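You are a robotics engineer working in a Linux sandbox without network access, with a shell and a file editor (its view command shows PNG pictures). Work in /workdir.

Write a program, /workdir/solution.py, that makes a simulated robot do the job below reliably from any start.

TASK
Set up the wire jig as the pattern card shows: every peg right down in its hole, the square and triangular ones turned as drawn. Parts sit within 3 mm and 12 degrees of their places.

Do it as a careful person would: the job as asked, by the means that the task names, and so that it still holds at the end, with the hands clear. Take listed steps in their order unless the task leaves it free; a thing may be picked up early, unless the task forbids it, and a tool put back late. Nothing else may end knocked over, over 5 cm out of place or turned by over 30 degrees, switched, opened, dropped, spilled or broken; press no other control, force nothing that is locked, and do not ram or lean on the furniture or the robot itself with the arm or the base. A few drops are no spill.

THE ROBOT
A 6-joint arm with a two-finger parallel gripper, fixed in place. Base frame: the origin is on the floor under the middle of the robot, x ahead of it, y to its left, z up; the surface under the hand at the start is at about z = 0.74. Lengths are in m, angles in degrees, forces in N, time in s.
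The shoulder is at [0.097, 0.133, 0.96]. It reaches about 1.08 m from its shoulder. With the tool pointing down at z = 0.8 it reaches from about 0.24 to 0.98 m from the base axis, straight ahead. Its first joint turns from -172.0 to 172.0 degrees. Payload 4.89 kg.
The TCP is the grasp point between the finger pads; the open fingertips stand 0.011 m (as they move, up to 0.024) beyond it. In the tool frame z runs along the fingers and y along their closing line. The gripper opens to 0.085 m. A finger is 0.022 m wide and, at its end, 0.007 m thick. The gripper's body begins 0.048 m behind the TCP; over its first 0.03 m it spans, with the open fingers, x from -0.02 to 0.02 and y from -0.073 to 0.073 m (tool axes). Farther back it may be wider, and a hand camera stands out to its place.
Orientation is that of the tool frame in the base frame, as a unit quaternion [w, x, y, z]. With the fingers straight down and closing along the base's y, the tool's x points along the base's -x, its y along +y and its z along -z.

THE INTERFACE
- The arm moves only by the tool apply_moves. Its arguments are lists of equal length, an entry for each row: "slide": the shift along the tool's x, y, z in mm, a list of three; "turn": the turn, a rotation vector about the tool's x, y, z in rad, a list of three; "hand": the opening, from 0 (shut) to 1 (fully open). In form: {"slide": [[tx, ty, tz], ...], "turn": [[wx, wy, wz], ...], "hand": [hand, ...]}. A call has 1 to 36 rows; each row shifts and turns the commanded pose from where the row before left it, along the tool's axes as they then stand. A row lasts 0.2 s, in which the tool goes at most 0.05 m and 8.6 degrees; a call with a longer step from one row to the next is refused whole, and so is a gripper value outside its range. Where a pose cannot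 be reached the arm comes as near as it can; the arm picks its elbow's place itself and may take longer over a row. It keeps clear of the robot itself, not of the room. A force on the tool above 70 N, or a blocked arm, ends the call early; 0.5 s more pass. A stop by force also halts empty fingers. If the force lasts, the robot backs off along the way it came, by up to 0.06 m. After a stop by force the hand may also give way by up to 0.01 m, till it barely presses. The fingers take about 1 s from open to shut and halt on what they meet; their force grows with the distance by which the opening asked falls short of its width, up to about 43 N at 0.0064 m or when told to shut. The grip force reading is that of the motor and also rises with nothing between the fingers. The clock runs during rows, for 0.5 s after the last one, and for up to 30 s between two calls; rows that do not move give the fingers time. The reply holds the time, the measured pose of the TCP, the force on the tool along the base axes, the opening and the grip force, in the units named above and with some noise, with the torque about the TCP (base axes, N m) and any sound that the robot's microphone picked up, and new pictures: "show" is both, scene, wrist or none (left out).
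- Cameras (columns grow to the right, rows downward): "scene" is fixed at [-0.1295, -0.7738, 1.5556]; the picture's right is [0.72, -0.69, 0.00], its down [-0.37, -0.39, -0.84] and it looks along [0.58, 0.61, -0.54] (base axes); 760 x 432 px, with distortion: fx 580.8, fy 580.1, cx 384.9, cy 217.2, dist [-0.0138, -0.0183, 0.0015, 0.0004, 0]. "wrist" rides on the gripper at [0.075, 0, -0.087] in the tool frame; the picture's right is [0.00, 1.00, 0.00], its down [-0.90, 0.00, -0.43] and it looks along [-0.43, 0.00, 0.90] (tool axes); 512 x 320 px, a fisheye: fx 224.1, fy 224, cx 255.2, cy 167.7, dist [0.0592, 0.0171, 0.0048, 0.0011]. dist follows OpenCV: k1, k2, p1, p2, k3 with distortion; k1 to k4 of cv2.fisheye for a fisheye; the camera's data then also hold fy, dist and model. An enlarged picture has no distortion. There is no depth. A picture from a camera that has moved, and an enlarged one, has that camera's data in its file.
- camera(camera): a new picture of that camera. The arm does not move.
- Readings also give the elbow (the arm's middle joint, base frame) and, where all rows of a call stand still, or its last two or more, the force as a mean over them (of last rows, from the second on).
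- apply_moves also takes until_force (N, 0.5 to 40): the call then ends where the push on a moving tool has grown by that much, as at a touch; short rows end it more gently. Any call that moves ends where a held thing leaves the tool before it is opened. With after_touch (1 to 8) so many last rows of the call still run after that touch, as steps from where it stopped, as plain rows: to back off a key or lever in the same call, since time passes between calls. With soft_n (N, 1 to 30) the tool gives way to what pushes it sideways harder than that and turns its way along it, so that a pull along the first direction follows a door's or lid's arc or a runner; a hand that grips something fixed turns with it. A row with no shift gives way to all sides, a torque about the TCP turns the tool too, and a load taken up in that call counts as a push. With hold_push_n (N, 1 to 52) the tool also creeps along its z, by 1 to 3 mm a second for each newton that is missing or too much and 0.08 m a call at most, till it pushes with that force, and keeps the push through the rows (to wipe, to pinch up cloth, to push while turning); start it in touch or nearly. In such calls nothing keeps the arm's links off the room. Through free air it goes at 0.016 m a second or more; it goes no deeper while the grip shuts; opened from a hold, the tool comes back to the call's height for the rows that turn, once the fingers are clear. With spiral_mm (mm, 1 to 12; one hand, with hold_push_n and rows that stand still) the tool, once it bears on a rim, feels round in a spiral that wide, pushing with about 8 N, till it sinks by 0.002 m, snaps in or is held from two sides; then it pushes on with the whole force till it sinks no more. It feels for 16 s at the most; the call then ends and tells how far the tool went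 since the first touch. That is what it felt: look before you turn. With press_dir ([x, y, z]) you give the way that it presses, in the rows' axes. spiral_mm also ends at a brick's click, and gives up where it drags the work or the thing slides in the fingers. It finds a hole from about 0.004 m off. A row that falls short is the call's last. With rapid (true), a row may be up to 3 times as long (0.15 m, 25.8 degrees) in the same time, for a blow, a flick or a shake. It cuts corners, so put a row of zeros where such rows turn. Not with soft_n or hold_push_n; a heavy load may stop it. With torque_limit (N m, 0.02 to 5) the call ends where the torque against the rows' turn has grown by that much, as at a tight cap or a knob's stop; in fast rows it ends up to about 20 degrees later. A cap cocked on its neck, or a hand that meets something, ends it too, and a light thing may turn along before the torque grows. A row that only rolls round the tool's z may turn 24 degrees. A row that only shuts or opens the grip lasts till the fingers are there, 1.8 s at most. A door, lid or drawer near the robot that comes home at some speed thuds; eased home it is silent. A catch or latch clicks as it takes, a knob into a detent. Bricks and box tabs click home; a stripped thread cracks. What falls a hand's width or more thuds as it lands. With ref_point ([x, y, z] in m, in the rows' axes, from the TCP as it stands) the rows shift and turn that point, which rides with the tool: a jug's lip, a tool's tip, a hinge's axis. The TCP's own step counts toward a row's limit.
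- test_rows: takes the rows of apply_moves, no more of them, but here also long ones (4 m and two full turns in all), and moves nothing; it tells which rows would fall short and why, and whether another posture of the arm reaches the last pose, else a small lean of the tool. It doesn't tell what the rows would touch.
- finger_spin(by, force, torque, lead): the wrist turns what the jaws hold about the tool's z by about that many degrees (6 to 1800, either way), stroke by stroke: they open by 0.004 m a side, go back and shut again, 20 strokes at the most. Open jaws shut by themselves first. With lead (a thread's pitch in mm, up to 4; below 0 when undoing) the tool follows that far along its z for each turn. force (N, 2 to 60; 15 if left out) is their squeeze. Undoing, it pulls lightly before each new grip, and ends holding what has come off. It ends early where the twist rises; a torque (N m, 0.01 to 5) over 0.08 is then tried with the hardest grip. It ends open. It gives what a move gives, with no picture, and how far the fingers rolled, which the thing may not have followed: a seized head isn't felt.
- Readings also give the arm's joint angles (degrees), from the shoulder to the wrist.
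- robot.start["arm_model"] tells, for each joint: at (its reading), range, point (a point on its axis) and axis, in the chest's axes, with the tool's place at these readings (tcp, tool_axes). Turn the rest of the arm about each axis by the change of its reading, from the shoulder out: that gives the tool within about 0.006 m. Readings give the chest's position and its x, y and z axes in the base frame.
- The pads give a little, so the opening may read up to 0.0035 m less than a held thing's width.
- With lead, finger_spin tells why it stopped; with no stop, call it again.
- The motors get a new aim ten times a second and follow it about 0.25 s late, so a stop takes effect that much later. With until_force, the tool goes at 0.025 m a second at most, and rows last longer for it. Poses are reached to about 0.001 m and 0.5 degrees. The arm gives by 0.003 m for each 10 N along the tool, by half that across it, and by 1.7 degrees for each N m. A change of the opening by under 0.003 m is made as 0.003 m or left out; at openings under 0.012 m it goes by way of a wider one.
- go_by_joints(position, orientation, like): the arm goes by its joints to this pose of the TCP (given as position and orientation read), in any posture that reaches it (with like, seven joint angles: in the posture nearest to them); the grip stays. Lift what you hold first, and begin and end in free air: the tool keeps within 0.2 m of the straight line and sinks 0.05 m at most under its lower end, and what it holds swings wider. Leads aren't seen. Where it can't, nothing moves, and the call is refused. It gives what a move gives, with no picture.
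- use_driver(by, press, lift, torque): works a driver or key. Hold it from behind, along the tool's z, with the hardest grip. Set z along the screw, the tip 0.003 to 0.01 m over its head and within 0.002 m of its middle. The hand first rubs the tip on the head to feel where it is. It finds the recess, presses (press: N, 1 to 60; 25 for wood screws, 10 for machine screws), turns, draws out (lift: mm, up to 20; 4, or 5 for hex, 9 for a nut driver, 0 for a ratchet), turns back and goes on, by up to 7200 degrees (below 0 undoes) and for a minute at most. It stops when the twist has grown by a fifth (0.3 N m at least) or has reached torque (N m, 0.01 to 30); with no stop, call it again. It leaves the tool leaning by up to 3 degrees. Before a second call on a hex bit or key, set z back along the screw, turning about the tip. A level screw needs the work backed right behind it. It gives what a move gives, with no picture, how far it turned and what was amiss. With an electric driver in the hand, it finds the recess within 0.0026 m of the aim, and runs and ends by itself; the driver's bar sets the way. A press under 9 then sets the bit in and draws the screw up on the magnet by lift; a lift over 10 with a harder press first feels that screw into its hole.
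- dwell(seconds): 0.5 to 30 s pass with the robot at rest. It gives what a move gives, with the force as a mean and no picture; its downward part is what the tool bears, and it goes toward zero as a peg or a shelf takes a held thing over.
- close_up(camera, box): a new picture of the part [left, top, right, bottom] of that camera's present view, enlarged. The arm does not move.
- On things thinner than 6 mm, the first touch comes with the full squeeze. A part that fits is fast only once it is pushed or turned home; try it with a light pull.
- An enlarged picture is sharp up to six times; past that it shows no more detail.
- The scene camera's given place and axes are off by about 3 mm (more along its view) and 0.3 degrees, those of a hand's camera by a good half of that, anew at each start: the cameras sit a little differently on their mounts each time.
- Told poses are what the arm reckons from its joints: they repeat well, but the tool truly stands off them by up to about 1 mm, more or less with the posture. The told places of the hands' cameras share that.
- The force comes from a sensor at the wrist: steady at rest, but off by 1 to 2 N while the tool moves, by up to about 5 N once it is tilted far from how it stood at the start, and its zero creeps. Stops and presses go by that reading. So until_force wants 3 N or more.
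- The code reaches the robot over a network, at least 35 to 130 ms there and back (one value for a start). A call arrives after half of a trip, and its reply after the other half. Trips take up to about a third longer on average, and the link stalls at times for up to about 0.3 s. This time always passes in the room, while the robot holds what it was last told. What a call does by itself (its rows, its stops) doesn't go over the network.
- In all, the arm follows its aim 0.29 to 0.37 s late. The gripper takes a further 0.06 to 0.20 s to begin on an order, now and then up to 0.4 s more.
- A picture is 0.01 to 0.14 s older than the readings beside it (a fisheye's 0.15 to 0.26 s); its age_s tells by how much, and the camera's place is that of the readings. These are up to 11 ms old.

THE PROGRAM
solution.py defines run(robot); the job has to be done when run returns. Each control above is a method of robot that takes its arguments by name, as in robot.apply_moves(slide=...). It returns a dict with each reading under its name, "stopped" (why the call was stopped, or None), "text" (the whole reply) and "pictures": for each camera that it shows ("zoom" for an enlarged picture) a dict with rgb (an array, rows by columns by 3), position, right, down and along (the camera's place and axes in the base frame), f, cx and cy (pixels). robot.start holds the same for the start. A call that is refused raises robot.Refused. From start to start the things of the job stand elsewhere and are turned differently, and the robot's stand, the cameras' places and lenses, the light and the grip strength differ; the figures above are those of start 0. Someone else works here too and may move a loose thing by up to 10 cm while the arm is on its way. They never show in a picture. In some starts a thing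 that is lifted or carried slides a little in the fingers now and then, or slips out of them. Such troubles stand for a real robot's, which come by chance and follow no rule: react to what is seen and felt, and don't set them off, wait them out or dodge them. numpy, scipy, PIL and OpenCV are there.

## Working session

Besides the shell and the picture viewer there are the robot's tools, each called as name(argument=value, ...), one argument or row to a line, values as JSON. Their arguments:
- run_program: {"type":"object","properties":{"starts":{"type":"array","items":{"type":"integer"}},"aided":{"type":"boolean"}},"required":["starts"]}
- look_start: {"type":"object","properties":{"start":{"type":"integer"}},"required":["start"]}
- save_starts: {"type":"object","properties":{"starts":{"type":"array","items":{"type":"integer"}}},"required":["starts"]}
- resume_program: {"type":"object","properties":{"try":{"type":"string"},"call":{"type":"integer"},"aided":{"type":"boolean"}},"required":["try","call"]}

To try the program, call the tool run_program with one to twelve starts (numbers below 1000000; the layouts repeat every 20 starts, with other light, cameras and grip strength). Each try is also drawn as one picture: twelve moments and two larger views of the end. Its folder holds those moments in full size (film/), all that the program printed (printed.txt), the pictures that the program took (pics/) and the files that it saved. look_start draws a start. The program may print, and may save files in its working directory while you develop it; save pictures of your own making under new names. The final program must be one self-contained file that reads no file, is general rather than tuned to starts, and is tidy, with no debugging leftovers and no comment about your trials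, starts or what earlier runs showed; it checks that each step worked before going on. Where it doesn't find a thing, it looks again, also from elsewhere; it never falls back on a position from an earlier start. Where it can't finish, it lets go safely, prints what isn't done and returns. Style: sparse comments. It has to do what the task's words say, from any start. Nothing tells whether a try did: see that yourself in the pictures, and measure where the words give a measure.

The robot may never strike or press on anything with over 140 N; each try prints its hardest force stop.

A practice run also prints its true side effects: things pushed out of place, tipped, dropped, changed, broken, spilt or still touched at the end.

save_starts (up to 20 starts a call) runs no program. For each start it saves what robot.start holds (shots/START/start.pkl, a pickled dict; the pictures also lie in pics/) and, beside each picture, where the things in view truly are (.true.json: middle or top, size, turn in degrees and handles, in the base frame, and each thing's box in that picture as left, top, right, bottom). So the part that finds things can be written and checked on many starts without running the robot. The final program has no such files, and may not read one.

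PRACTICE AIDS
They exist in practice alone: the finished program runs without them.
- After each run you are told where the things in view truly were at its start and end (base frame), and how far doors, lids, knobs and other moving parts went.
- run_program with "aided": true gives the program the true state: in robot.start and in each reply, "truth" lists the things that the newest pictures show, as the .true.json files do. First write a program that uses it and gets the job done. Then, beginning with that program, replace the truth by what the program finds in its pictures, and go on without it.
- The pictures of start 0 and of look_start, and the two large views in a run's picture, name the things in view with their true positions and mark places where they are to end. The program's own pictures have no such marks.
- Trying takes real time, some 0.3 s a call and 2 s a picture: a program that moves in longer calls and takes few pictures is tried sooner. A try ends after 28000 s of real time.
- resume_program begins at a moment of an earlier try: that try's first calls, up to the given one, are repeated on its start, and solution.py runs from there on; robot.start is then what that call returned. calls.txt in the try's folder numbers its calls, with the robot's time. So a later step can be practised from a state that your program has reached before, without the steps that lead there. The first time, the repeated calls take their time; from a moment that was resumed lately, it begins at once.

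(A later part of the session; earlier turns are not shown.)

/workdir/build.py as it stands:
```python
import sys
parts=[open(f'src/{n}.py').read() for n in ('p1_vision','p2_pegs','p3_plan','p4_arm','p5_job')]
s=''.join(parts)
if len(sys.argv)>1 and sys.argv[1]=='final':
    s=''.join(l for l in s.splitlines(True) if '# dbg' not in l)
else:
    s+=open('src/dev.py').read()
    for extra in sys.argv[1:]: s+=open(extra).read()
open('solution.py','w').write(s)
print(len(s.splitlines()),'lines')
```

```bash
cd /workdir && cat src/p3_plan.py src/p4_arm.py
```

```text
class Sighting:
    """A peg seen from one side only: it may stand or lie anywhere within its bound."""

    def __init__(self, kind, pos):
        self.kind, self.pos = kind, pos

    def points(self):
        return self.pos + Kind.ring(np.arange(12) * np.pi / 6) * (self.kind.bound + 2 * MM) + UP * 17 * MM


class Pose:
    """A tool pose; a positive tilt lowers the camera's side."""

    def __init__(self, pos, yaw=0.0, tilt=0.0):
        self.pos, self.yaw, self.tilt = np.asarray(pos, float), yaw, tilt
        self.frame = rot_z(yaw) @ rot_y(-tilt) @ DOWN

    def shifted(self, step):
        return Pose(self.pos + step, self.yaw, self.tilt)

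    def at_height(self, z):
        return self.shifted(UP * (z - self.pos[2]))

    def upright(self):
        return Pose(self.pos, self.yaw)

    def is_like(self, other):
        return np.linalg.norm(self.pos - other.pos) < 0.015 and np.hypot(self.yaw - other.yaw, self.tilt - other.tilt) < 20


class Block:
    """An obstacle: all that is under the plan outline of some points, up to the highest of them."""

    def __init__(self, points):
        self.outline, self.top = convex(points[:, :2]), points[:, 2].max()
        self.normals, self.offsets = sides(self.outline)

    def plan_distance(self, points):
        return (points[..., :2] @ self.normals.T - self.offsets).max(-1)

    def distance(self, points):
        return np.maximum(self.plan_distance(points), points[..., 2] - self.top)


@lru_cache(None)
def hand_points(gap_mm):
    def box(x, y, z, step):
        axes = [np.linspace(low, high, int((high - low) / step) + 2) for low, high in (x, y, z)]
        return np.stack(np.meshgrid(*axes), -1).reshape(-1, 3)

    half = gap_mm / 2
    side = np.vstack([box((-11, 11), (half, half + 7.5), (-13, FINGERTIP / MM), 4),
                      box((-7, 7), (half, half + 14), (-15, 18), 5),
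                      box((-14, 14), (half, half + 33), (-35, -15), 7),
                      box((-20, 20), (0, 70), (-80, -35), 9),
                      box((-38, 38), (0, 38), (-240, -85), 25),
                      box((68, 100), (0, 13), (-114, -84), 10),
                      box((-56, -30), (0, 15), (-122, -82), 10)])
    return np.vstack([side, side * (1, -1, 1)]) * MM


class Bench:
    """The plate, the board with its holders, and the card's plane."""

    def __init__(self, centre, yaw):
        self.centre, self.yaw, self.frame = centre, yaw, rot_z(yaw)
        self.board_z = centre[2] - PLATE_T
        self.table_z = self.board_z - BOARD_T
        self.plate = self.slab(*[(-half, half) for half in PLATE_HALF], centre[2])
        self.board, self.blocks, self.card = None, [self.plate], None

    def point(self, x, y, z):
        return self.centre + self.frame @ (x, y, z - self.centre[2])

    def slab(self, xs, ys, top):
        return Block(np.array([self.point(x, y, top) for x in xs for y in ys]))

    def hole(self, slots):
        return self.centre + grid_points(slots, PITCH) @ self.frame.T

    def floor(self, point):
        return max([self.table_z] + [b.top for b in self.blocks if b.plan_distance(point) < 0])

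    def card_distance(self, points):
        return (points - self.card[0]) @ self.card[1]

    def hole_shift(self, view):
        """How far the holes in a view lie from where they are expected."""
        dots, holes = dark_dots(view, self.centre, np.eye(3), HOLE_D, 0.3), self.hole(SLOTS)
        gaps, nearest = cKDTree(holes).query(view.cast(dots, self.centre))
        dots, holes = dots[gaps < 5 * MM], holes[nearest[gaps < 5 * MM]]

        def misfit(shift):
            return np.r_[((view.project(holes + shift * MM) - dots) / view.scale(holes)[:, None]).ravel() / MM, shift / 12]

        shift = least_squares(misfit, np.zeros(3), loss="soft_l1", f_scale=0.15).x
        log("  holes", len(dots), shift.round(2))  # dbg
        return shift * MM

    def settled(self, peg, view):
        """Puts a peg that lies flat at the height of what it lies on."""
        drop = peg.head[:, 2].min() - self.floor(peg.pos)
        if abs(peg.lean - 90) < 3 and abs(drop) < 3 * MM:
            return Peg(peg.kind, view.cast(view.project(peg.pos), peg.pos - UP * drop), peg.frame)
        return peg

    def chart(self, views):
        """Finds the board's edges by its darkness and the holders by their wood."""
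        xs, ys = np.arange(-240, 241) * MM, np.arange(-480, 481) * MM
        flat = np.stack(np.meshgrid(xs, ys, 0.0, indexing="ij"), -1)[:, :, 0] @ self.frame.T

        def from_above(view, image, z):
            pixels = view.project(flat + self.point(0, 0, z))
            values = cv2.remap(image.astype(np.float32), pixels.astype(np.float32), None, cv2.INTER_LINEAR)
            return np.where(view.shows(pixels), values, np.nan)

        def edges(light, places):
            steps = (light[:, 6:] - light[:, :-6]) * np.sign(places[3:-3])[:, None]
            rise = np.array([np.percentile(s[s == s], 30) if (s == s).any() else 0 for s in np.moveaxis(steps, 1, 0)])
            return [places[3 + np.argmax(rise * (side * places[3:-3] > 0.11))] + side * 3 * MM for side in (-1, 1)]

        light = np.array([from_above(v, np.log(10 + v.hsv[..., 2]), self.board_z) for v in views])
        span_x = edges(light[:, :, np.abs(ys) < 0.3], xs)
        span_y = edges(light[:, (xs > span_x[0]) & (xs < span_x[1])].swapaxes(1, 2), ys)
        self.board = self.slab(span_x, span_y, self.board_z)
        self.blocks = [self.plate, self.board]
        top = self.board_z + HOLDER_T
        wood = np.fmin.reduce([from_above(v, (np.abs(v.hsv[..., 0] - 35) < 22) & (v.hsv[..., 1] > 0.22), top)
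                               for v in views]) > 0.5
        wood &= self.board.plan_distance(flat + self.centre) < -12 * MM
        for outline in outlines(cv2.morphologyEx(wood.astype(np.uint8), cv2.MORPH_OPEN, np.ones((9, 9))), 3000):
            corners = cv2.boxPoints(cv2.minAreaRect(outline.astype(np.float32))) * MM + (ys[0], xs[0])
            self.blocks.append(Block(np.array([self.point(x, y, top) for y, x in corners])))

    def resting_places(self, pegs):
        """Spots on the board, the roomiest first."""
        spots = np.array([self.point(x, y, self.board_z)
                          for x in np.arange(-0.2, 0.2, 0.01) for y in np.arange(-0.45, 0.45, 0.02)])
        others = [b for b in self.blocks if b is not self.board] + [Block(p.points()) for p in pegs]
        room = np.min([b.plan_distance(spots) for b in others]
                      + [-self.board.plan_distance(spots), self.card_distance(spots) - 0.1], 0)
        order = np.argsort(0.05 * np.linalg.norm(spots - self.centre, axis=1) - np.minimum(room, 0.038))
        return spots[order[room[order] > 0.025]]


Grip = namedtuple("Grip", "pose width held floor height seatable skewed merit")
Plan = namedtuple("Plan", "grip place slot turn gap")

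# How much wider than the peg the fingers open, and how far the hand stays from other things.
Margin = namedtuple("Margin", "opening room")
ROOMY = [Margin(12 * MM, 4 * MM), Margin(12 * MM, 2.5 * MM), Margin(7.5 * MM, 2.5 * MM)]
TIGHT = [Margin(7.5 * MM, 1.3 * MM), Margin(4 * MM, 1.3 * MM)]
ONWARD = Margin(9 * MM, 3 * MM)


def closing_lines(peg, skewed):
    """Bearings along which level jaws can take a peg."""
    if skewed:
        return bearing(peg.axis) + np.array([turn for turn in range(0, 360, 15) if turn % 90])
    if peg.lean > 10:
        return bearing(peg.axis) + np.array([90, 270] + [0, 180] * int(peg.lean > 80))
    if peg.kind.sides:
        return bearing(peg.frame[:, 0]) + np.arange(0, 360, peg.kind.grip_period)
    return np.arange(0, 360, 15)


def squeezed(peg, skewed=False):
    """A peg, given in the tool frame, as the closing pads leave it; and its width between them."""
    if abs(peg.axis[1]) < 0.5 and not skewed:
        axis = unit(peg.axis * (1, 0, 1))
        frame = rot(np.cross(peg.axis, axis)) @ peg.frame
        if peg.kind.sides:
            off = wrap(bearing(ACROSS @ frame), peg.kind.grip_period)
            frame = frame @ rot_z(off if abs(off) < 20 else 0)
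        peg = Peg(peg.kind, peg.pos, frame)
    extent = peg.points() @ ACROSS
    return Peg(peg.kind, peg.pos - ACROSS * (extent.max() + extent.min()) / 2, peg.frame), np.ptp(extent)


def rolled(held, gap):
    """The ways a peg may be held at that gap: a triangle taken by two edges can roll onto a face."""
    if held.kind.sides != 3 or squeezed(held)[1] < gap + MM:
        return [held]
    return [squeezed(Peg(held.kind, held.pos, held.frame @ rot_z(turn)))[0] for turn in (-30, 30)]


def grips(peg, floor, skewed=False):
    """Ways to hold a peg, the best first. A peg that is not upright is best taken half way to its axis."""
    found = []
    offsets = np.stack(np.meshgrid(np.arange(-15, 15.1, 1.0), 0.0, np.arange(12, 32, 0.5)), -1).reshape(-1, 3) * MM
    corners = np.array([(side * PAD_HALF, 0, FINGERTIP) for side in (-1, 1)])
    for yaw in wrap(closing_lines(peg, skewed) - 90):
        pin = -peg.axis @ rot_z(yaw)
        lean = np.degrees(np.arctan2(pin[0], -pin[2]))
        tilts = [0.0]
        if peg.lean > 10 and abs(pin[1]) < 0.5 and not skewed:
            tilts += [t * min(1, abs(lean) / 90) for t in TILTS if t * lean > 0 or abs(lean) > 170]
        for tilt in tilts if abs(yaw) <= MAX_YAW else []:
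            frame = Pose(peg.pos, yaw, tilt).frame
            centred, width = squeezed(peg.within(peg.pos, frame), skewed)
            contact = (centred.support(ACROSS) + centred.support(-ACROSS)) / 2
            line = offsets[:, None] + contact + np.linspace(-9, 9, 19)[:, None] * MM * centred.axis
            inside = np.minimum(PAD_HALF - np.abs(line[..., 0]), FINGERTIP - line[..., 2]) / MM
            cover = np.clip(inside, 0, 1).sum(1)
            tips = corners - offsets[:, None]
            height = peg.pos[2] + (tips @ frame[2]).min(1) - floor
            depth = (tips @ -centred.axis).max(1)
            seatable = depth < HEAD / 2 - 0.8 * MM
            merit = (np.minimum(cover, 14) + np.minimum(inside.max(1), 5) - 0.15 * np.abs(offsets[:, 0]) / MM
                     + 0.02 * np.minimum(height / MM, 10) - 0.004 * abs(yaw))
            cells = {}
            for i in np.argsort(-merit):
                if cover[i] > 5 and height[i] > MM:
                    cells.setdefault((round(offsets[i, 0] / 0.004), round(offsets[i, 2] / 0.003), seatable[i]), i)
            for i in list(cells.values())[:24]:
                held = centred.out_of(offsets[i], np.eye(3))
                pose = Pose(peg.pos - frame @ held.pos, yaw, tilt)
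                found.append(Grip(pose, width, held, floor, height[i], seatable[i], skewed, merit[i]))
    return sorted(found, key=lambda grip: -grip.merit)


def pin_angle(held):
    return np.degrees(np.arctan2(held.axis[0], -held.axis[2]))


def can_tilt(tilt):
    return TILTS[0] - 5 < tilt < TILTS[1] + 5


def seat_pose(held, hole, turn, yaw):
    """The tool pose nearest to that yaw that has the held peg right down in the hole."""
    tilt = -pin_angle(held)
    tilt = tilt if abs(tilt) > 2.5 else 0.0
    if held.kind.sides and turn is not None:
        yaw += wrap(turn - bearing(Pose(hole, yaw, tilt).frame @ held.frame[:, 0]), held.kind.period)
    return Pose(hole - UP * PIN - Pose(hole, yaw, tilt).frame @ held.tip, yaw, tilt)


class Planner:
    """Chooses how to take a peg and where to put it, with room for the hand at both ends."""

    def __init__(self, bench, others, reaches):
        self.bench, self.others, self.reaches = bench, others, reaches
        self.blocks = bench.blocks + [Block(peg.points()) for peg in others]

    def room(self, pose, gap, floor, held=None):
        """How far the hand stays from things; its wrist must not lean out over the ends of the board."""
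        points = hand_points(round(gap / MM))
        points = pose.pos + (points if held is None else np.vstack([points, held.head])) @ pose.frame.T
        wrist = pose.pos - 0.242 * pose.frame[:, 2]
        outward = np.abs((np.array([wrist, pose.pos]) - self.bench.centre) @ self.bench.frame[:, 1])
        room = min(self.bench.card_distance(points).min() - 4 * MM, self.bench.card_distance(wrist) - 0.13,
                   max(outward[1], 0.42) - outward[0] + 0.01)
        points = points[points[:, 2] < max(b.top for b in self.blocks) + 6 * MM]
        for block in self.blocks:
            if len(points) and block.top > floor + 2 * MM and block.plan_distance(pose.pos) < 0.13:
                room = min(room, block.distance(points).min())
        return room

    def free_grips(self, candidates, margin):
        return (g for g in candidates if self.room(g.pose, g.width + margin.opening, g.floor) > margin.room)

    @staticmethod
    def seats(grip):
        return grip.seatable and not grip.skewed and abs(grip.held.axis[1]) < 0.3 and can_tilt(-pin_angle(grip.held))

    def seatings(self, grip, goals, margin):
        gap = grip.width + margin.opening
        for slot, turn in goals:
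            poses = {}
            for yaw in np.arange(-MAX_YAW, MAX_YAW + 1, 15.0):
                pose = seat_pose(grip.held, self.bench.hole(slot), turn, yaw)
                if abs(pose.yaw) <= MAX_YAW:
                    poses[round(pose.yaw)] = pose
            best_yaw = 0 if abs(pose.tilt) < 15 else 90
            for pose in sorted(poses.values(), key=lambda p: abs(abs(p.yaw) - best_yaw) + 0.1 * abs(p.yaw - grip.pose.yaw)):
                if self.room(pose, gap, self.bench.centre[2], grip.held) > margin.room:
                    yield Plan(grip, pose, slot, turn, gap)

    def layings(self, grip, margin):
        """Ways to lay the held peg where the hand can take it aslant.

        The pads slip off a lying triangle unless they reach under its base, so it is laid on top of a round peg."""
        end_on, triangle = abs(grip.held.axis[1]) > 0.5, grip.held.kind.sides == 3
        tilts = [0.0] if end_on or grip.skewed else [wrap(lean - pin_angle(grip.held)) for lean in (90, -90)]
        yaws = [0, 45, -45, 90] if end_on else sorted((90, -90), key=lambda yaw: abs(yaw - grip.pose.yaw))
        spots, halfway = self.bench.resting_places(self.others)[:60:4], grip.skewed or triangle
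        if triangle and end_on and not grip.skewed:
            stands = [p for p in self.others if isinstance(p, Peg) and p.lean < 3 and not p.kind.sides]
            spots, halfway = [p.pos + UP * HEAD / 2 for p in sorted(stands, key=lambda p: -p.kind.bound)], False
        for spot, yaw, tilt in product(spots, yaws, filter(can_tilt, tilts)):
            frame = Pose(spot, yaw, tilt).frame
            lowest = (np.vstack([grip.held.points(), hand_points(round(grip.width / MM))]) @ frame[2]).min()
            pose = Pose(spot - frame @ (grip.held.pos - grip.held.axis * 1.5 * MM) * (1, 1, 0) - UP * lowest, yaw, tilt)
            laid = grip.held.out_of(pose.pos, pose.frame)
            laid = laid.out_of(UP * (spot[2] - laid.head[:, 2].min()), np.eye(3))
            if self.room(pose, grip.width + margin.opening, spot[2], grip.held) > margin.room and (
                    halfway or any(self.free_grips(filter(self.seats, grips(laid, self.bench.floor(spot))), ONWARD))):
                yield Plan(grip, pose, None, None, grip.width + margin.opening)

    def options(self, peg, goals):
        """Plans by preference: to its hole, to a spare hole, to a resting place; at last, out of a corner anyhow."""
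        floor, upright = self.bench.floor(peg.pos), peg.lean <= 10
        spares = [] if upright else [(slot, None) for slot in ALL_SLOTS]
        candidates = grips(peg, floor)
        if not upright and not any(self.free_grips(candidates, TIGHT[-1])):
            candidates = grips(peg, floor, skewed=True)
        for margins in (ROOMY, TIGHT):
            for margin in margins:
                seatable = list(islice(self.free_grips(filter(self.seats, candidates), margin), 10))
                for slots, grip in product((goals, spares), seatable):
                    yield from islice(self.seatings(grip, slots, margin), 3)
            for margin in [] if upright else margins:
                for grip in islice(self.free_grips(candidates, margin), 10):
                    yield from islice(self.layings(grip, margin), 3)

    def plan(self, peg, goals, failed=()):
        """The best plan within reach, if possible with a grip unlike those that failed."""
        for plan in self.options(peg, goals):
            if not any(map(plan.grip.pose.is_like, failed)) and self.reaches(plan.grip.pose) and self.reaches(plan.place):
                return plan
        return self.plan(peg, goals) if failed else None


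class Setback(Exception):
    """A step did not go as planned."""


class Arm:
    """Moves the tool to poses in the base frame, and aims the wrist camera."""

    def __init__(self, robot):
        self.robot, self.mount, self.holding = robot, np.zeros(6), None
        self.read(robot.start)
        self.adopt()
        self.opening = min(self.gap, FULL_GAP)
        self.lens = {key: value for key, value in robot.start["pictures"]["wrist"].items() if key != "rgb"}
        self.picture_size = np.array(robot.start["pictures"]["wrist"]["rgb"].shape[1::-1])
        self.eye = (np.array(self.lens["position"]) - self.pos) @ self.frame
        self.eye_axes = self.frame.T @ np.array([self.lens[key] for key in ("right", "down", "along")]).T

    def read(self, reply):
        self.pos, self.gap = np.array(reply["position"]), reply["finger_gap"]
        self.frame = Rotation.from_quat(np.roll(reply["orientation"], -1)).as_matrix()
        return reply.get("stopped")

    def adopt(self):
        """Takes the measured pose as the commanded one."""
        heading = self.frame[:, 1] @ rot_z(90)
        tilt = np.degrees(np.arctan2(self.frame[:, 2] @ heading, -self.frame[2, 2]))
        self.aim, self.aim_frame = Pose(self.pos, bearing(heading), tilt), self.frame

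    def rows(self, poses, step, degrees):
        slides, turns = [], []
        start, pos, frame = self.aim, self.aim.pos, self.aim_frame
        for goal in poses:
            shift, yaw, tilt = goal.pos - start.pos, goal.yaw - start.yaw, goal.tilt - start.tilt
            count = int(max(np.linalg.norm(shift) / step, np.hypot(yaw, tilt) / degrees)) + 1
            for share in np.arange(1, count + 1) / count:
                pose = Pose(start.pos + shift * share, start.yaw + yaw * share, start.tilt + tilt * share)
                turn = Rotation.from_matrix(frame.T @ pose.frame).as_rotvec()
                turn *= min(1, np.radians(degrees + 1) / (np.linalg.norm(turn) + 1e-12))
                slides.append(((pose.pos - pos) @ frame / MM).tolist())
                turns.append(turn.tolist())
                pos, frame = pose.pos, frame @ rot(turn)
            start = goal
        return slides, turns, frame

    def reaches(self, pose):
        slides, turns, _ = self.rows([pose.upright(), pose], 0.2, 20)
        reply = self.robot.test_rows(slide=slides, turn=turns, hand=[self.opening / FULL_GAP] * len(slides))
        return "fall short" not in reply["text"]

    def apply(self, slides, turns, **options):
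        hand = [float(self.opening / FULL_GAP)] * len(slides)
        reply = self.robot.apply_moves(slide=slides, turn=turns, hand=hand, **options)
        stopped = self.read(reply)
        log("   apply", len(slides), options, (self.pos * 1000).round(1), self.gap, reply["ft_force"], stopped and stopped[:60])  # dbg
        if self.holding and self.gap < self.holding - 5 * MM:
            self.adopt()
            self.shut()
            raise Setback("the peg has slipped in the fingers" if self.holding else "the peg has left the fingers")
        return stopped

    def move(self, *poses, step=0.04, rest=0, **options):
        """Goes through the poses; tells whether the arm was stopped on the way."""
        slides, turns, frame = self.rows(poses, step, 7.5)
        slides, turns = slides + [STILL] * rest, turns + [STILL] * rest
        for first in range(0, len(slides), 36):
            if self.apply(slides[first:first + 36], turns[first:first + 36], **options):
                self.adopt()
                return True
        self.aim, self.aim_frame = poses[-1], frame
        if (np.linalg.norm(self.pos - self.aim.pos) > 3 * MM
                or Rotation.from_matrix(self.frame.T @ frame).magnitude() > np.radians(1.5)):
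            self.adopt()
        return False

    def go(self, *poses, **options):
        for path in (poses, poses[-1:]):
            if self.move(*path, **options):
                raise Setback("the hand met something on its way")
            if np.linalg.norm(self.pos - poses[-1].pos) < 4 * MM:
                return
        raise Setback("the arm did not get where it was sent")

    def centre_over(self, point):
        for _ in range(3):
            error = (point - self.pos) * (1, 1, 0)
            if np.linalg.norm(error) < 0.3 * MM:
                break
            self.go(self.aim.shifted(error))

    def lower(self, z, step=5 * MM):
        """Goes straight down to that height, or to a touch."""
        self.move(self.aim.at_height(z), step=step, until_force=5)

    def feel_for_hole(self):
        self.apply([STILL] * 2, [STILL] * 2, hold_push_n=10, spiral_mm=4, press_dir=(-self.frame[2]).tolist())
        self.adopt()

    def is_pinned(self):
        """Tells by a light push sideways whether the held peg's pin is in a hole, and lowers it again."""
        lifted = self.aim.shifted(UP * 2.5 * MM)
        self.go(lifted, rest=1)
        pinned = self.move(lifted.shifted(self.frame[:, 1] * 3 * MM), step=0.4 * MM, rest=1, until_force=4)
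        if not pinned:
            self.go(lifted)
        self.lower(lifted.pos[2] - PIN, 2 * MM)
        return pinned

    def set_fingers(self, opening):
        self.opening, self.holding = min(opening, FULL_GAP), None
        self.apply([STILL], [STILL])

    def shut(self):
        self.set_fingers(0)
        self.holding = self.gap if self.gap > 2 * MM else None

    def zoom(self, point, radius):
        """An enlarged picture of what lies within radius of point."""
        sight = ((point - self.pos) @ self.frame - self.eye) @ self.eye_axes
        angle = np.arctan2(np.hypot(*sight[:2]), sight[2])
        bent = angle * np.polyval(list(self.lens["dist"][::-1]) + [1], angle ** 2)
        middle = (self.lens["cx"], self.lens["cy"]) + self.lens["f"] * bent * sight[:2] / (np.hypot(*sight[:2]) + 1e-9)
        half = np.clip(self.lens["f"] * np.arctan(radius / np.linalg.norm(sight)), 44, self.picture_size.min() / 2)
        middle = np.clip(middle, half, self.picture_size - half)
        reply = self.robot.close_up(camera="wrist", box=[int(v) for v in np.r_[middle - half, middle + half]])
        return numbered(View(reply["pictures"]["zoom"], self.mount))  # dbg
        return View(reply["pictures"]["zoom"], self.mount)
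```

```bash
cd /workdir && cat src/p5_job.py src/dev.py x_drop.py x_resume.py
```

```text
def slot_name(slot):
    return f"{chr(ord('A') + slot[1])}{slot[0] + 1}"


class Job:
    def __init__(self, robot):
        self.arm, self.setbacks = Arm(robot), (Setback, robot.Refused)
        self.bench = None
        self.pattern, self.seated = {}, {}
        self.loose, self.tried, self.failed = [], [], []

    @property
    def cruise(self):
        """A height of the tool at which the fingers and a held peg pass over all pegs."""
        return self.bench.centre[2] + 0.08

    def rise(self):
        if self.arm.pos[2] < self.cruise - 3 * MM:
            self.arm.go(self.arm.aim.at_height(self.cruise), step=0.015)

    def travel(self, pose, rest=0):
        self.rise()
        goal = pose.at_height(max(pose.pos[2], self.cruise))
        path = [self.arm.aim.upright()] * int(abs(self.arm.aim.tilt) > 25) + [goal.upright()] * int(abs(goal.tilt) > 25)
        self.arm.go(*path, goal, step=0.03 if self.arm.holding else 0.045, rest=rest)

    def look(self, point, radius, yaw=0.0, side=0.0, height=0.07, ahead=0.018, tilt=0.0):
        self.travel(Pose(point + rot_z(yaw) @ rot_y(-tilt) @ (ahead, side, height), yaw, tilt), rest=2)
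        return self.arm.zoom(point, radius)

    @staticmethod
    def plate_holes(view, point):
        dots = dark_dots(view, point, np.eye(3), HOLE_D, 0.3)
        found, slots = find_grid(view.cast(dots, point)[:, :2], PITCH)
        return dots[found], slots

    def find_plate(self):
        z = TABLE_Z + BOARD_T + PLATE_T
        for x, y in product((0.65, 0.5, 0.8), (0.0, -0.2, 0.2)):
            point = np.array([x, y, z])
            for _ in range(3):
                self.arm.go(Pose(point + (0.04, 0, 0.27)), rest=2)
                view = self.arm.zoom(point, 0.18)
                dots, slots = self.plate_holes(view, point)
                if len(slots) < 12:
                    break
                holes, grid = view.cast(dots, point), grid_points(slots, PITCH)
                ratio = np.polyfit(grid[:, 0] + 1j * grid[:, 1], holes[:, 0] + 1j * holes[:, 1], 1)
                if abs(abs(ratio[0]) - 1) > 0.1:
                    break
                if is_whole_grid(slots):
                    self.bench = Bench(np.array([ratio[1].real, ratio[1].imag, z]), np.angle(ratio[0], deg=True))
                    return view, dots, slots
                point = holes.mean(0)
        raise Setback("the plate was not found")

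    def calibrate(self):
        """Measures the plate's place and the camera's true mount together, from views of the holes."""
        sights = [self.find_plate()]
        centre, yaw = self.bench.centre, self.bench.yaw
        for turn, tilt, side in ((-80, -20, 0), (-80, 20, 0), (0, 0, -0.06), (0, 0, 0.06), (80, 20, 0), (80, -20, 0)):
            frame = Pose(centre, turn, tilt).frame
            line = frame @ self.arm.eye_axes @ rot((np.radians(14), 0, 0))[:, 2]
            self.travel(Pose(centre - 0.225 * line + frame @ ((0, side, 0) - self.arm.eye), turn, tilt), rest=2)
            view = self.arm.zoom(centre, 0.1)
            dots = dark_dots(view, centre, np.eye(3), HOLE_D, 0.3)
            found, slots = find_grid((view.cast(dots, centre) @ self.bench.frame)[:, :2], PITCH)
            log("cal", len(dots), len(found), self.arm.pos)  # dbg
            if is_whole_grid(slots):
                sights.append((view, dots[found], slots))
        if len(sights) < 5:
            raise Setback("the plate's holes could not be measured")

        def misfit(x):
            errors = [x[:3] / 4, x[3:6] / 6]
            for view, dots, slots in sights:
                view.remount(x[:6] * MM)
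                holes = centre + x[6:9] * MM + grid_points(slots, PITCH) @ rot_z(yaw + x[9]).T
                errors.append(((view.project(holes) - dots) / view.scale(holes)[:, None]).ravel() / MM)
            return np.concatenate(errors)

        result = least_squares(misfit, np.zeros(10), loss="soft_l1", f_scale=0.5)
        log("mount", result.x.round(2), "rms", np.std(result.fun).round(3), (centre + result.x[6:9] * MM).round(4), "yaw %.3f" % (yaw + result.x[9]))  # dbg
        if np.median(np.abs(result.fun)) > 0.6:
            raise Setback("the views of the plate do not agree")
        self.arm.mount = result.x[:6] * MM
        self.bench = Bench(centre + result.x[6:9] * MM, yaw + result.x[9])

    def read_pattern(self):
        """Reads the card till two views agree, and measures its plane from them."""
        bench, readings = self.bench, []
        z = bench.centre[2]
        for side, aim in ((0.12, 0.06), (0, 0.06), (-0.1, -0.05), (0.05, 0), (0.2, 0.15), (-0.2, -0.15)):
            self.travel(Pose(bench.point(0.05, side, z + 0.38), bench.yaw, 24), rest=2)
            point = bench.point(0.27, aim, z + 0.1)
            view = self.arm.zoom(point, 0.19)
            reading = read_card(view, point)
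            if reading is None:
                continue
            marks, dots, slots = reading
            for other, sight in readings:
                if marks.keys() == other.keys() and all(
                        kind is other[slot][0] and (not kind.sides or abs(wrap(turn - other[slot][1], kind.period)) < 5)
                        for slot, (kind, turn) in marks.items()):
                    self.pattern = {slot: (kind, turn + bench.yaw) for slot, (kind, turn) in marks.items()}
                    bench.card = card_plane([sight, (view, dots, slots)], point)
                    log("card", bench.card[0] - bench.centre, bench.card[1], len(marks))  # dbg
                    return
            readings.append((marks, (view, dots, slots)))
        raise Setback("the card could not be read")

    def sightings(self, view, point, known):
        found = []
        for kind in KINDS:
            for outline in blobs(view, kind, point, known):
                pos = view.cast(centroid(outline), self.bench.centre)
                pos = view.cast(centroid(outline), UP * (self.bench.floor(pos) + 12 * MM))
                size = np.ptp(outline, axis=0).max() / view.scale(pos)
                if size < 5 * kind.bound and self.bench.card_distance(pos) > 0:
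                    found.append((Sighting(kind, pos), view.shows(outline, 1).all()))
        return found

    def survey(self, wide):
        """Lists the pegs that are not in their holes; a wide survey also covers the table round the board."""
        bench, views, found = self.bench, [], []
        for x, y in product((0, -0.2) if wide else (0,), (0.27, 0, -0.27)):
            point = bench.point(x, y, bench.board_z)
            views.append((self.look(point, 0.4 if wide else 0.195, bench.yaw, height=0.28, ahead=0.04), point))
        if bench.board is None:
            bench.chart([view for view, _ in views])
            log("chart", [((b.outline - bench.centre[:2]) * 1000).round(0)[::2].tolist() for b in bench.blocks[1:]])  # dbg
        for view, point in views:
            found += [(np.linalg.norm(s.pos - view.pos), s) for s, whole in self.sightings(view, point, self.seated.values())
                      if whole and bench.board.plan_distance(s.pos) < 0.2]
        self.loose = []
        for _, sighting in sorted(found, key=lambda item: item[0]):
            if not self.is_listed(sighting, self.loose):
                self.loose.append(sighting)
        self.loose.sort(key=lambda s: (sum(self.is_listed(s, [t]) for t in self.tried),
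                                       bench.floor(s.pos) != bench.centre[2], bench.floor(s.pos), KINDS.index(s.kind)))
        log("survey", len(self.loose), [(s.kind.name[:2], *(s.pos[:2] * 1000).round().astype(int).tolist()) for s in self.loose])  # dbg

    @staticmethod
    def is_listed(sighting, pegs):
        return any(p.kind is sighting.kind and np.linalg.norm((p.pos - sighting.pos)[:2]) < p.kind.bound for p in pegs)

    def end_view(self, peg, views):
        """A view that shows one end of a peg's head."""
        for view in reversed(views):
            if abs(view.sight(peg.pos) @ peg.axis) > 0.45:
                return view
        return self.look(peg.pos, 0.03, wrap(bearing(peg.axis), 180), tilt=20)

    def examine(self, kind, point):
        """A peg's pose from two close views; unlisted pegs round it are added to the list."""
        known = list(self.seated.values())
        for yaw in (0, 70, -70):
            inward = np.copysign(0.08, (self.bench.centre - point) @ rot_z(yaw)[:, 1])
            views = [self.look(point, 0.05, yaw, inward), self.look(point, 0.042, yaw)]
            sights = [(view, peg_edge(view, kind, point, 0.02, known)) for view in views]
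            if all(edge is None for _, edge in sights):
                break
            peg = None if any(edge is None for _, edge in sights) else locate_peg(kind, sights)
            if peg is not None and np.linalg.norm(peg.pos - point) < 0.04:
                peg = fit_peg(with_pin(peg, self.end_view(peg, views)), sights, RESTING)[0]
                log("peg", kind.name, (peg.pos * 1000).round(1), "lean %.1f" % peg.lean, "pin %.0f" % bearing(-peg.axis), "face %.1f" % bearing(peg.frame[:, 0]), "agree %.2f" % agreement(peg, sights))  # dbg
                keep("peg", views[1], peg)  # dbg
                for sighting, whole in self.sightings(views[1], point, known + [peg]):
                    if whole and not self.is_listed(sighting, self.loose + [peg]):
                        self.loose.append(sighting)
                return self.bench.settled(peg, views[1]), views
            log("  examine failed", yaw, [e is not None for _, e in sights], peg and peg.pos)  # dbg
        raise Setback(f"the {kind.name} peg is not where it was seen")

    def goal(self, slot):
        kind, turn = self.pattern[slot]
        return Peg(kind, self.bench.hole(slot) + UP * HEAD / 2, rot_z(turn))

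    def confirm(self, slots, views):
        """Books as seated those of the slots whose pegs the views show right down and turned as drawn."""
        for view in views:
            view.pos = view.pos - self.bench.hole_shift(view)
        for slot in slots:
            goal = self.goal(slot)
            self.seated.pop(slot, None)
            sights = [(view, peg_edge(view, goal.kind, goal.pos, 4 * MM, self.seated.values())) for view in views]
            if any(edge is None for _, edge in sights):
                continue
            peg = fit_peg(goal, sights, SEATED)[0]
            error = peg.pos - goal.pos
            turn = wrap(bearing(peg.frame[:, 0]) - bearing(goal.frame[:, 0]), goal.kind.period)
            log("  seated?", slot_name(slot), (error * 1000).round(1), "lean %.1f turn %.1f agree %.2f" % (peg.lean, turn, agreement(peg, sights)))  # dbg
            if (agreement(peg, sights) > 0.45 and error.max() < 1.5 * MM and error.min() > -2.5 * MM
                    and (abs(turn) < 6 or not goal.kind.sides)):
                self.seated[slot] = goal
        return all(slot in self.seated for slot in slots)

    def check_plate(self):
        if self.seated:
            self.confirm(list(self.seated), [self.look(self.bench.centre, 0.1, self.bench.yaw, side, 0.135, 0.055)
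                                             for side in (0.06, -0.06)])

    def open_goals(self, peg):
        goals = [(slot, turn) for slot, (kind, turn) in self.pattern.items()
                 if kind is peg.kind and slot not in self.seated]
        return sorted(goals, key=lambda goal: np.linalg.norm(self.bench.hole(goal[0]) - peg.pos))

    def pick(self, plan):
        arm, grip = self.arm, plan.grip
        self.failed.append(grip.pose)
        arm.opening = plan.gap
        self.travel(grip.pose)
        if abs(arm.gap - plan.gap) > 1.5 * MM:
            arm.set_fingers(plan.gap)
        arm.centre_over(grip.pose.pos)
        z = grip.pose.pos[2]
        if grip.height < 3 * MM:
            arm.lower(z + 4 * MM)
            arm.lower(z - grip.height - 3 * MM, 1.5 * MM)
            log("  floor felt at %.1f" % ((arm.pos[2] + grip.height - z) * 1000))  # dbg
            error = arm.pos[2] + grip.height - z
            arm.go(arm.aim.shifted(UP * grip.height))
        else:
            arm.lower(z)
            error = 0.0
        if arm.pos[2] - z > 3 * MM:
            raise Setback("the fingers met something on the way down")
        held = grip.held.out_of(grip.pose.pos + UP * error, grip.pose.frame).within(arm.pos, arm.frame)
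        held = squeezed(held, grip.skewed)[0]
        arm.shut()
        log("  grip", "gap %.1f of %.1f" % (arm.gap * 1000, grip.width * 1000), (held.pos * 1000).round(1))  # dbg
        if not arm.holding or (abs(arm.gap - grip.width) > 4.5 * MM and not grip.skewed):
            arm.set_fingers(plan.gap)
            raise Setback("the fingers did not close on the peg")
        self.rise()
        self.failed.pop()
        return held

    def look_in_hand(self, gripped, height_felt=False):
        """The held peg's pose in the tool frame, and the picture it was measured in."""
        arm = self.arm
        guesses = [guess.out_of(arm.pos, arm.frame) for guess in rolled(gripped, arm.gap)]
        view = arm.zoom(guesses[0].pos, 0.034)
        fits = [fit_held_peg(view, guess, arm.frame[:, 1], height_felt) for guess in guesses]
        held = max(fits, key=lambda fit: fit[1])[0].within(arm.pos, arm.frame)
        log("  in hand", ((held.pos - gripped.pos) * 1000).round(2), "pin %.1f" % pin_angle(held), [int(f[1]) for f in fits])  # dbg
        keep("hand", view, guesses[0], arm.frame)  # dbg
        return held, view

    def insert(self, plan, gripped):
        """Lets go of the peg only once it is felt to be right down in the hole."""
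        arm, pose, hole = self.arm, plan.place, self.bench.hole(plan.slot)
        self.travel(pose, rest=2)
        held, height_felt = self.look_in_hand(gripped)[0], False
        for _ in range(4):
            pose = seat_pose(held, hole, None, pose.yaw)
            if not can_tilt(pose.tilt):
                break
            hover = pose.shifted(UP * (PIN + 6 * MM))
            if abs(pose.tilt - arm.aim.tilt) > 5:
                self.travel(hover)
            arm.move(hover, step=5 * MM, rest=2, until_force=6)
            held, view = self.look_in_hand(gripped, height_felt)
            if abs(pin_angle(held) + pose.tilt) > 4:
                continue
            seat = hole + self.bench.hole_shift(view) - UP * PIN - arm.frame @ held.tip
            arm.centre_over(seat)
            arm.lower(seat[2] - PIN, 3 * MM)
            log("  down", ((arm.pos - seat) * 1000).round(2))  # dbg
            pinned = arm.pos[2] - seat[2] < 0.7 * PIN and arm.is_pinned()
            if not pinned:
                arm.feel_for_hole()
                log("  spiral", ((arm.pos - seat) * 1000).round(2))  # dbg
                pinned = arm.is_pinned()
            if pinned:
                log("  in", ((arm.pos - seat) * 1000).round(2))  # dbg
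                arm.set_fingers(plan.gap)
                return
            log("  no hole", ((arm.pos - seat) * 1000).round(2))  # dbg
            held = gripped = held.out_of((seat[2] + PIN - arm.pos[2]) * arm.frame[2], np.eye(3))
            height_felt = True
            arm.go(arm.aim.shifted(UP * (PIN + 3 * MM)), step=0.012)
        raise Setback(f"the peg did not go into {slot_name(plan.slot)}")

    def set_down(self, pose, gap):
        self.travel(pose)
        self.arm.move(pose.shifted(UP * 0.02), step=5 * MM, until_force=5)
        self.arm.lower(pose.pos[2] - 3 * MM, 2 * MM)
        self.arm.set_fingers(gap)

    def plan(self, peg, goals, without=None, beside=None):
        others = [p for p in [*self.loose, *self.seated.values(), beside] if p not in (peg, without, None)]
        return Planner(self.bench, others, self.arm.reaches).plan(peg, goals, self.failed)

    def make_room(self, peg, goals):
        """Moves a seated neighbour that keeps the hand from a peg to a spare hole far from it."""
        def distance(slot):
            return np.linalg.norm(self.bench.hole(slot) - peg.pos)

        near = sorted((slot for slot in self.seated if distance(slot) < 0.05), key=distance)
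        spares = [(slot, None) for slot in sorted(ALL_SLOTS, key=distance, reverse=True)]
        for slot in sorted(near, key=lambda slot: self.plan(peg, goals, without=self.seated[slot]) is None):
            plan = self.plan(self.seated[slot], spares, beside=peg)
            if plan is not None:
                log("  making room", slot_name(slot), "to", slot_name(plan.slot))  # dbg
                neighbour = self.seated.pop(slot)
                self.insert(plan, self.pick(plan))
                self.loose.append(Sighting(neighbour.kind, self.bench.hole(plan.slot) + UP * HEAD / 2))
                return True
        return False

    def fetch(self, sighting):
        """Brings one peg to its hole, by way of a resting place or a spare hole if it has to be turned up."""
        kind, point = sighting.kind, sighting.pos
        self.loose.remove(sighting)
        for _ in range(7):
            peg, views = self.examine(kind, point)
            goals = self.open_goals(peg)
            if np.linalg.norm(peg.tip - self.goal(goals[0][0]).tip) < 4 * MM and self.confirm([goals[0][0]], views):
                return
            plan = self.plan(peg, goals)
            if plan is None:
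                log("  no plan")  # dbg
                if self.make_room(peg, goals):
                    continue
                self.loose.append(peg)
                return
            log("  plan", "grip yaw %.0f tilt %.0f" % (plan.grip.pose.yaw, plan.grip.pose.tilt), "place yaw %.0f tilt %.0f" % (plan.place.yaw, plan.place.tilt), plan.slot and slot_name(plan.slot), "gap %.1f" % (plan.gap * 1000))  # dbg
            held = self.pick(plan)
            point = held.out_of(plan.place.pos, plan.place.frame).pos
            if plan.slot is None:
                self.set_down(plan.place, plan.gap)
                continue
            self.insert(plan, held)
            if plan.turn is not None and self.confirm([plan.slot], [self.look(point, 0.03, plan.place.yaw)]):
                return
        raise Setback(f"the {kind.name} peg could not be seated")

    def let_go(self):
        """Puts down what the hand still holds, and lifts it clear."""
        if self.arm.holding:
            spot = self.bench.resting_places(self.loose + list(self.seated.values()))[0]
            self.set_down(Pose(spot + UP * FINGERTIP), self.arm.holding + 0.012)
        self.rise()

    def missing(self):
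        return [slot for slot in self.pattern if slot not in self.seated]

    def fill_plate(self, wide):
        self.survey(wide)
        for _ in range(2):
            for sighting in list(self.loose):
                if self.open_goals(sighting):
                    self.tried.append(sighting)
                    self.fetch(sighting)

    def attempt(self, step, *args):
        try:
            step(*args)
            return True
        except self.setbacks as setback:
            print("Setback:", setback)
            log("SETBACK", setback)  # dbg
            return False

    def work(self):
        if not all(any(self.attempt(step) for _ in range(2)) for step in (self.calibrate, self.read_pattern)):
            return
        most, idle = 0, 0
        while idle < 5:
            self.attempt(self.fill_plate, idle > 0 and not any(map(self.open_goals, self.loose)))
            if self.attempt(self.let_go) and self.attempt(self.check_plate) and not self.missing():
                return
            most, idle = max(most, len(self.seated)), 0 if len(self.seated) > most else idle + 1

    def withdraw(self):
        if self.bench is not None:
            self.let_go()
            self.travel(Pose(self.bench.point(-0.1, 0, self.cruise + 0.15)))


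def run(robot):
    job = Job(robot)
    job.work()
    if not any(job.attempt(job.withdraw) for _ in range(2)):
        print("Not done: the hand may not be clear.")
    if not job.pattern:
        print("Not done: no peg is set.")
    elif job.missing():
        print("Not done: no peg in", ", ".join(slot_name(slot) for slot in job.missing()))
    else:
        print(f"Done: all {len(job.pattern)} pegs are in their holes.")


import pickle
COUNT = [0]


def log(*a):
    with open("log.txt", "a") as f:
        f.write("[%d] " % (COUNT[0] - 1) + " ".join(str(x) for x in a) + "\n")


def numbered(view):
    view.n = COUNT[0]
    COUNT[0] += 1
    return view


def keep(name, view, peg, *more):
    with open("keep.pkl", "ab") as f:
        pickle.dump((name, view.n, peg.kind.name, peg.pos, peg.frame) + more, f)



RNG, LEFT = [None], [5]
_insert = Job.insert
def insert(self, plan, gripped):
    arm = self.arm
    if RNG[0] is None:
        RNG[0] = np.random.default_rng(int(arm.mount[0] * 1e9) % 10 ** 6)
    g = RNG[0]
    if LEFT[0] and g.random() < (0.6 if gripped.kind.sides == 3 else 0.28):
        LEFT[0] -= 1
        share = g.uniform(0, 1)
        goal = plan.place.at_height(self.cruise)
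        a = arm.aim
        mid = Pose(a.pos + (goal.pos - a.pos) * share, a.yaw + (goal.yaw - a.yaw) * share, a.tilt + (goal.tilt - a.tilt) * share)
        slides, turns, frame = arm.rows([mid], 0.03, 7.5)
        n = len(slides); slides += [slides[-1]] * 2; turns += [STILL] * 2
        arm.robot.apply_moves(slide=slides, turn=turns, hand=[0.0] * max(0, n - 2) + [0.5] * (n + 2 - max(0, n - 2)))
        arm.read(arm.robot.apply_moves(slide=[STILL], turn=[STILL], hand=[0.0]))
        arm.adopt(); arm.holding = None
        log("TEST DROP", gripped.kind.name, (arm.pos * 1000).round())
        raise Setback("practice drop")
    _insert(self, plan, gripped)
Job.insert = insert


_run = run
def run(robot):
    if "wrist" not in (robot.start.get("pictures") or {}):
        robot.start = robot.apply_moves(slide=[STILL], turn=[STILL], hand=[0.6], show="wrist")
    _run(robot)
```

```bash
cd /workdir && python3 build.py && tail -5 solution.py && cp -r src src_018
```

```text
1303 lines

def keep(name, view, peg, *more):
    with open("keep.pkl", "ab") as f:
        pickle.dump((name, view.n, peg.kind.name, peg.pos, peg.frame) + more, f)
```

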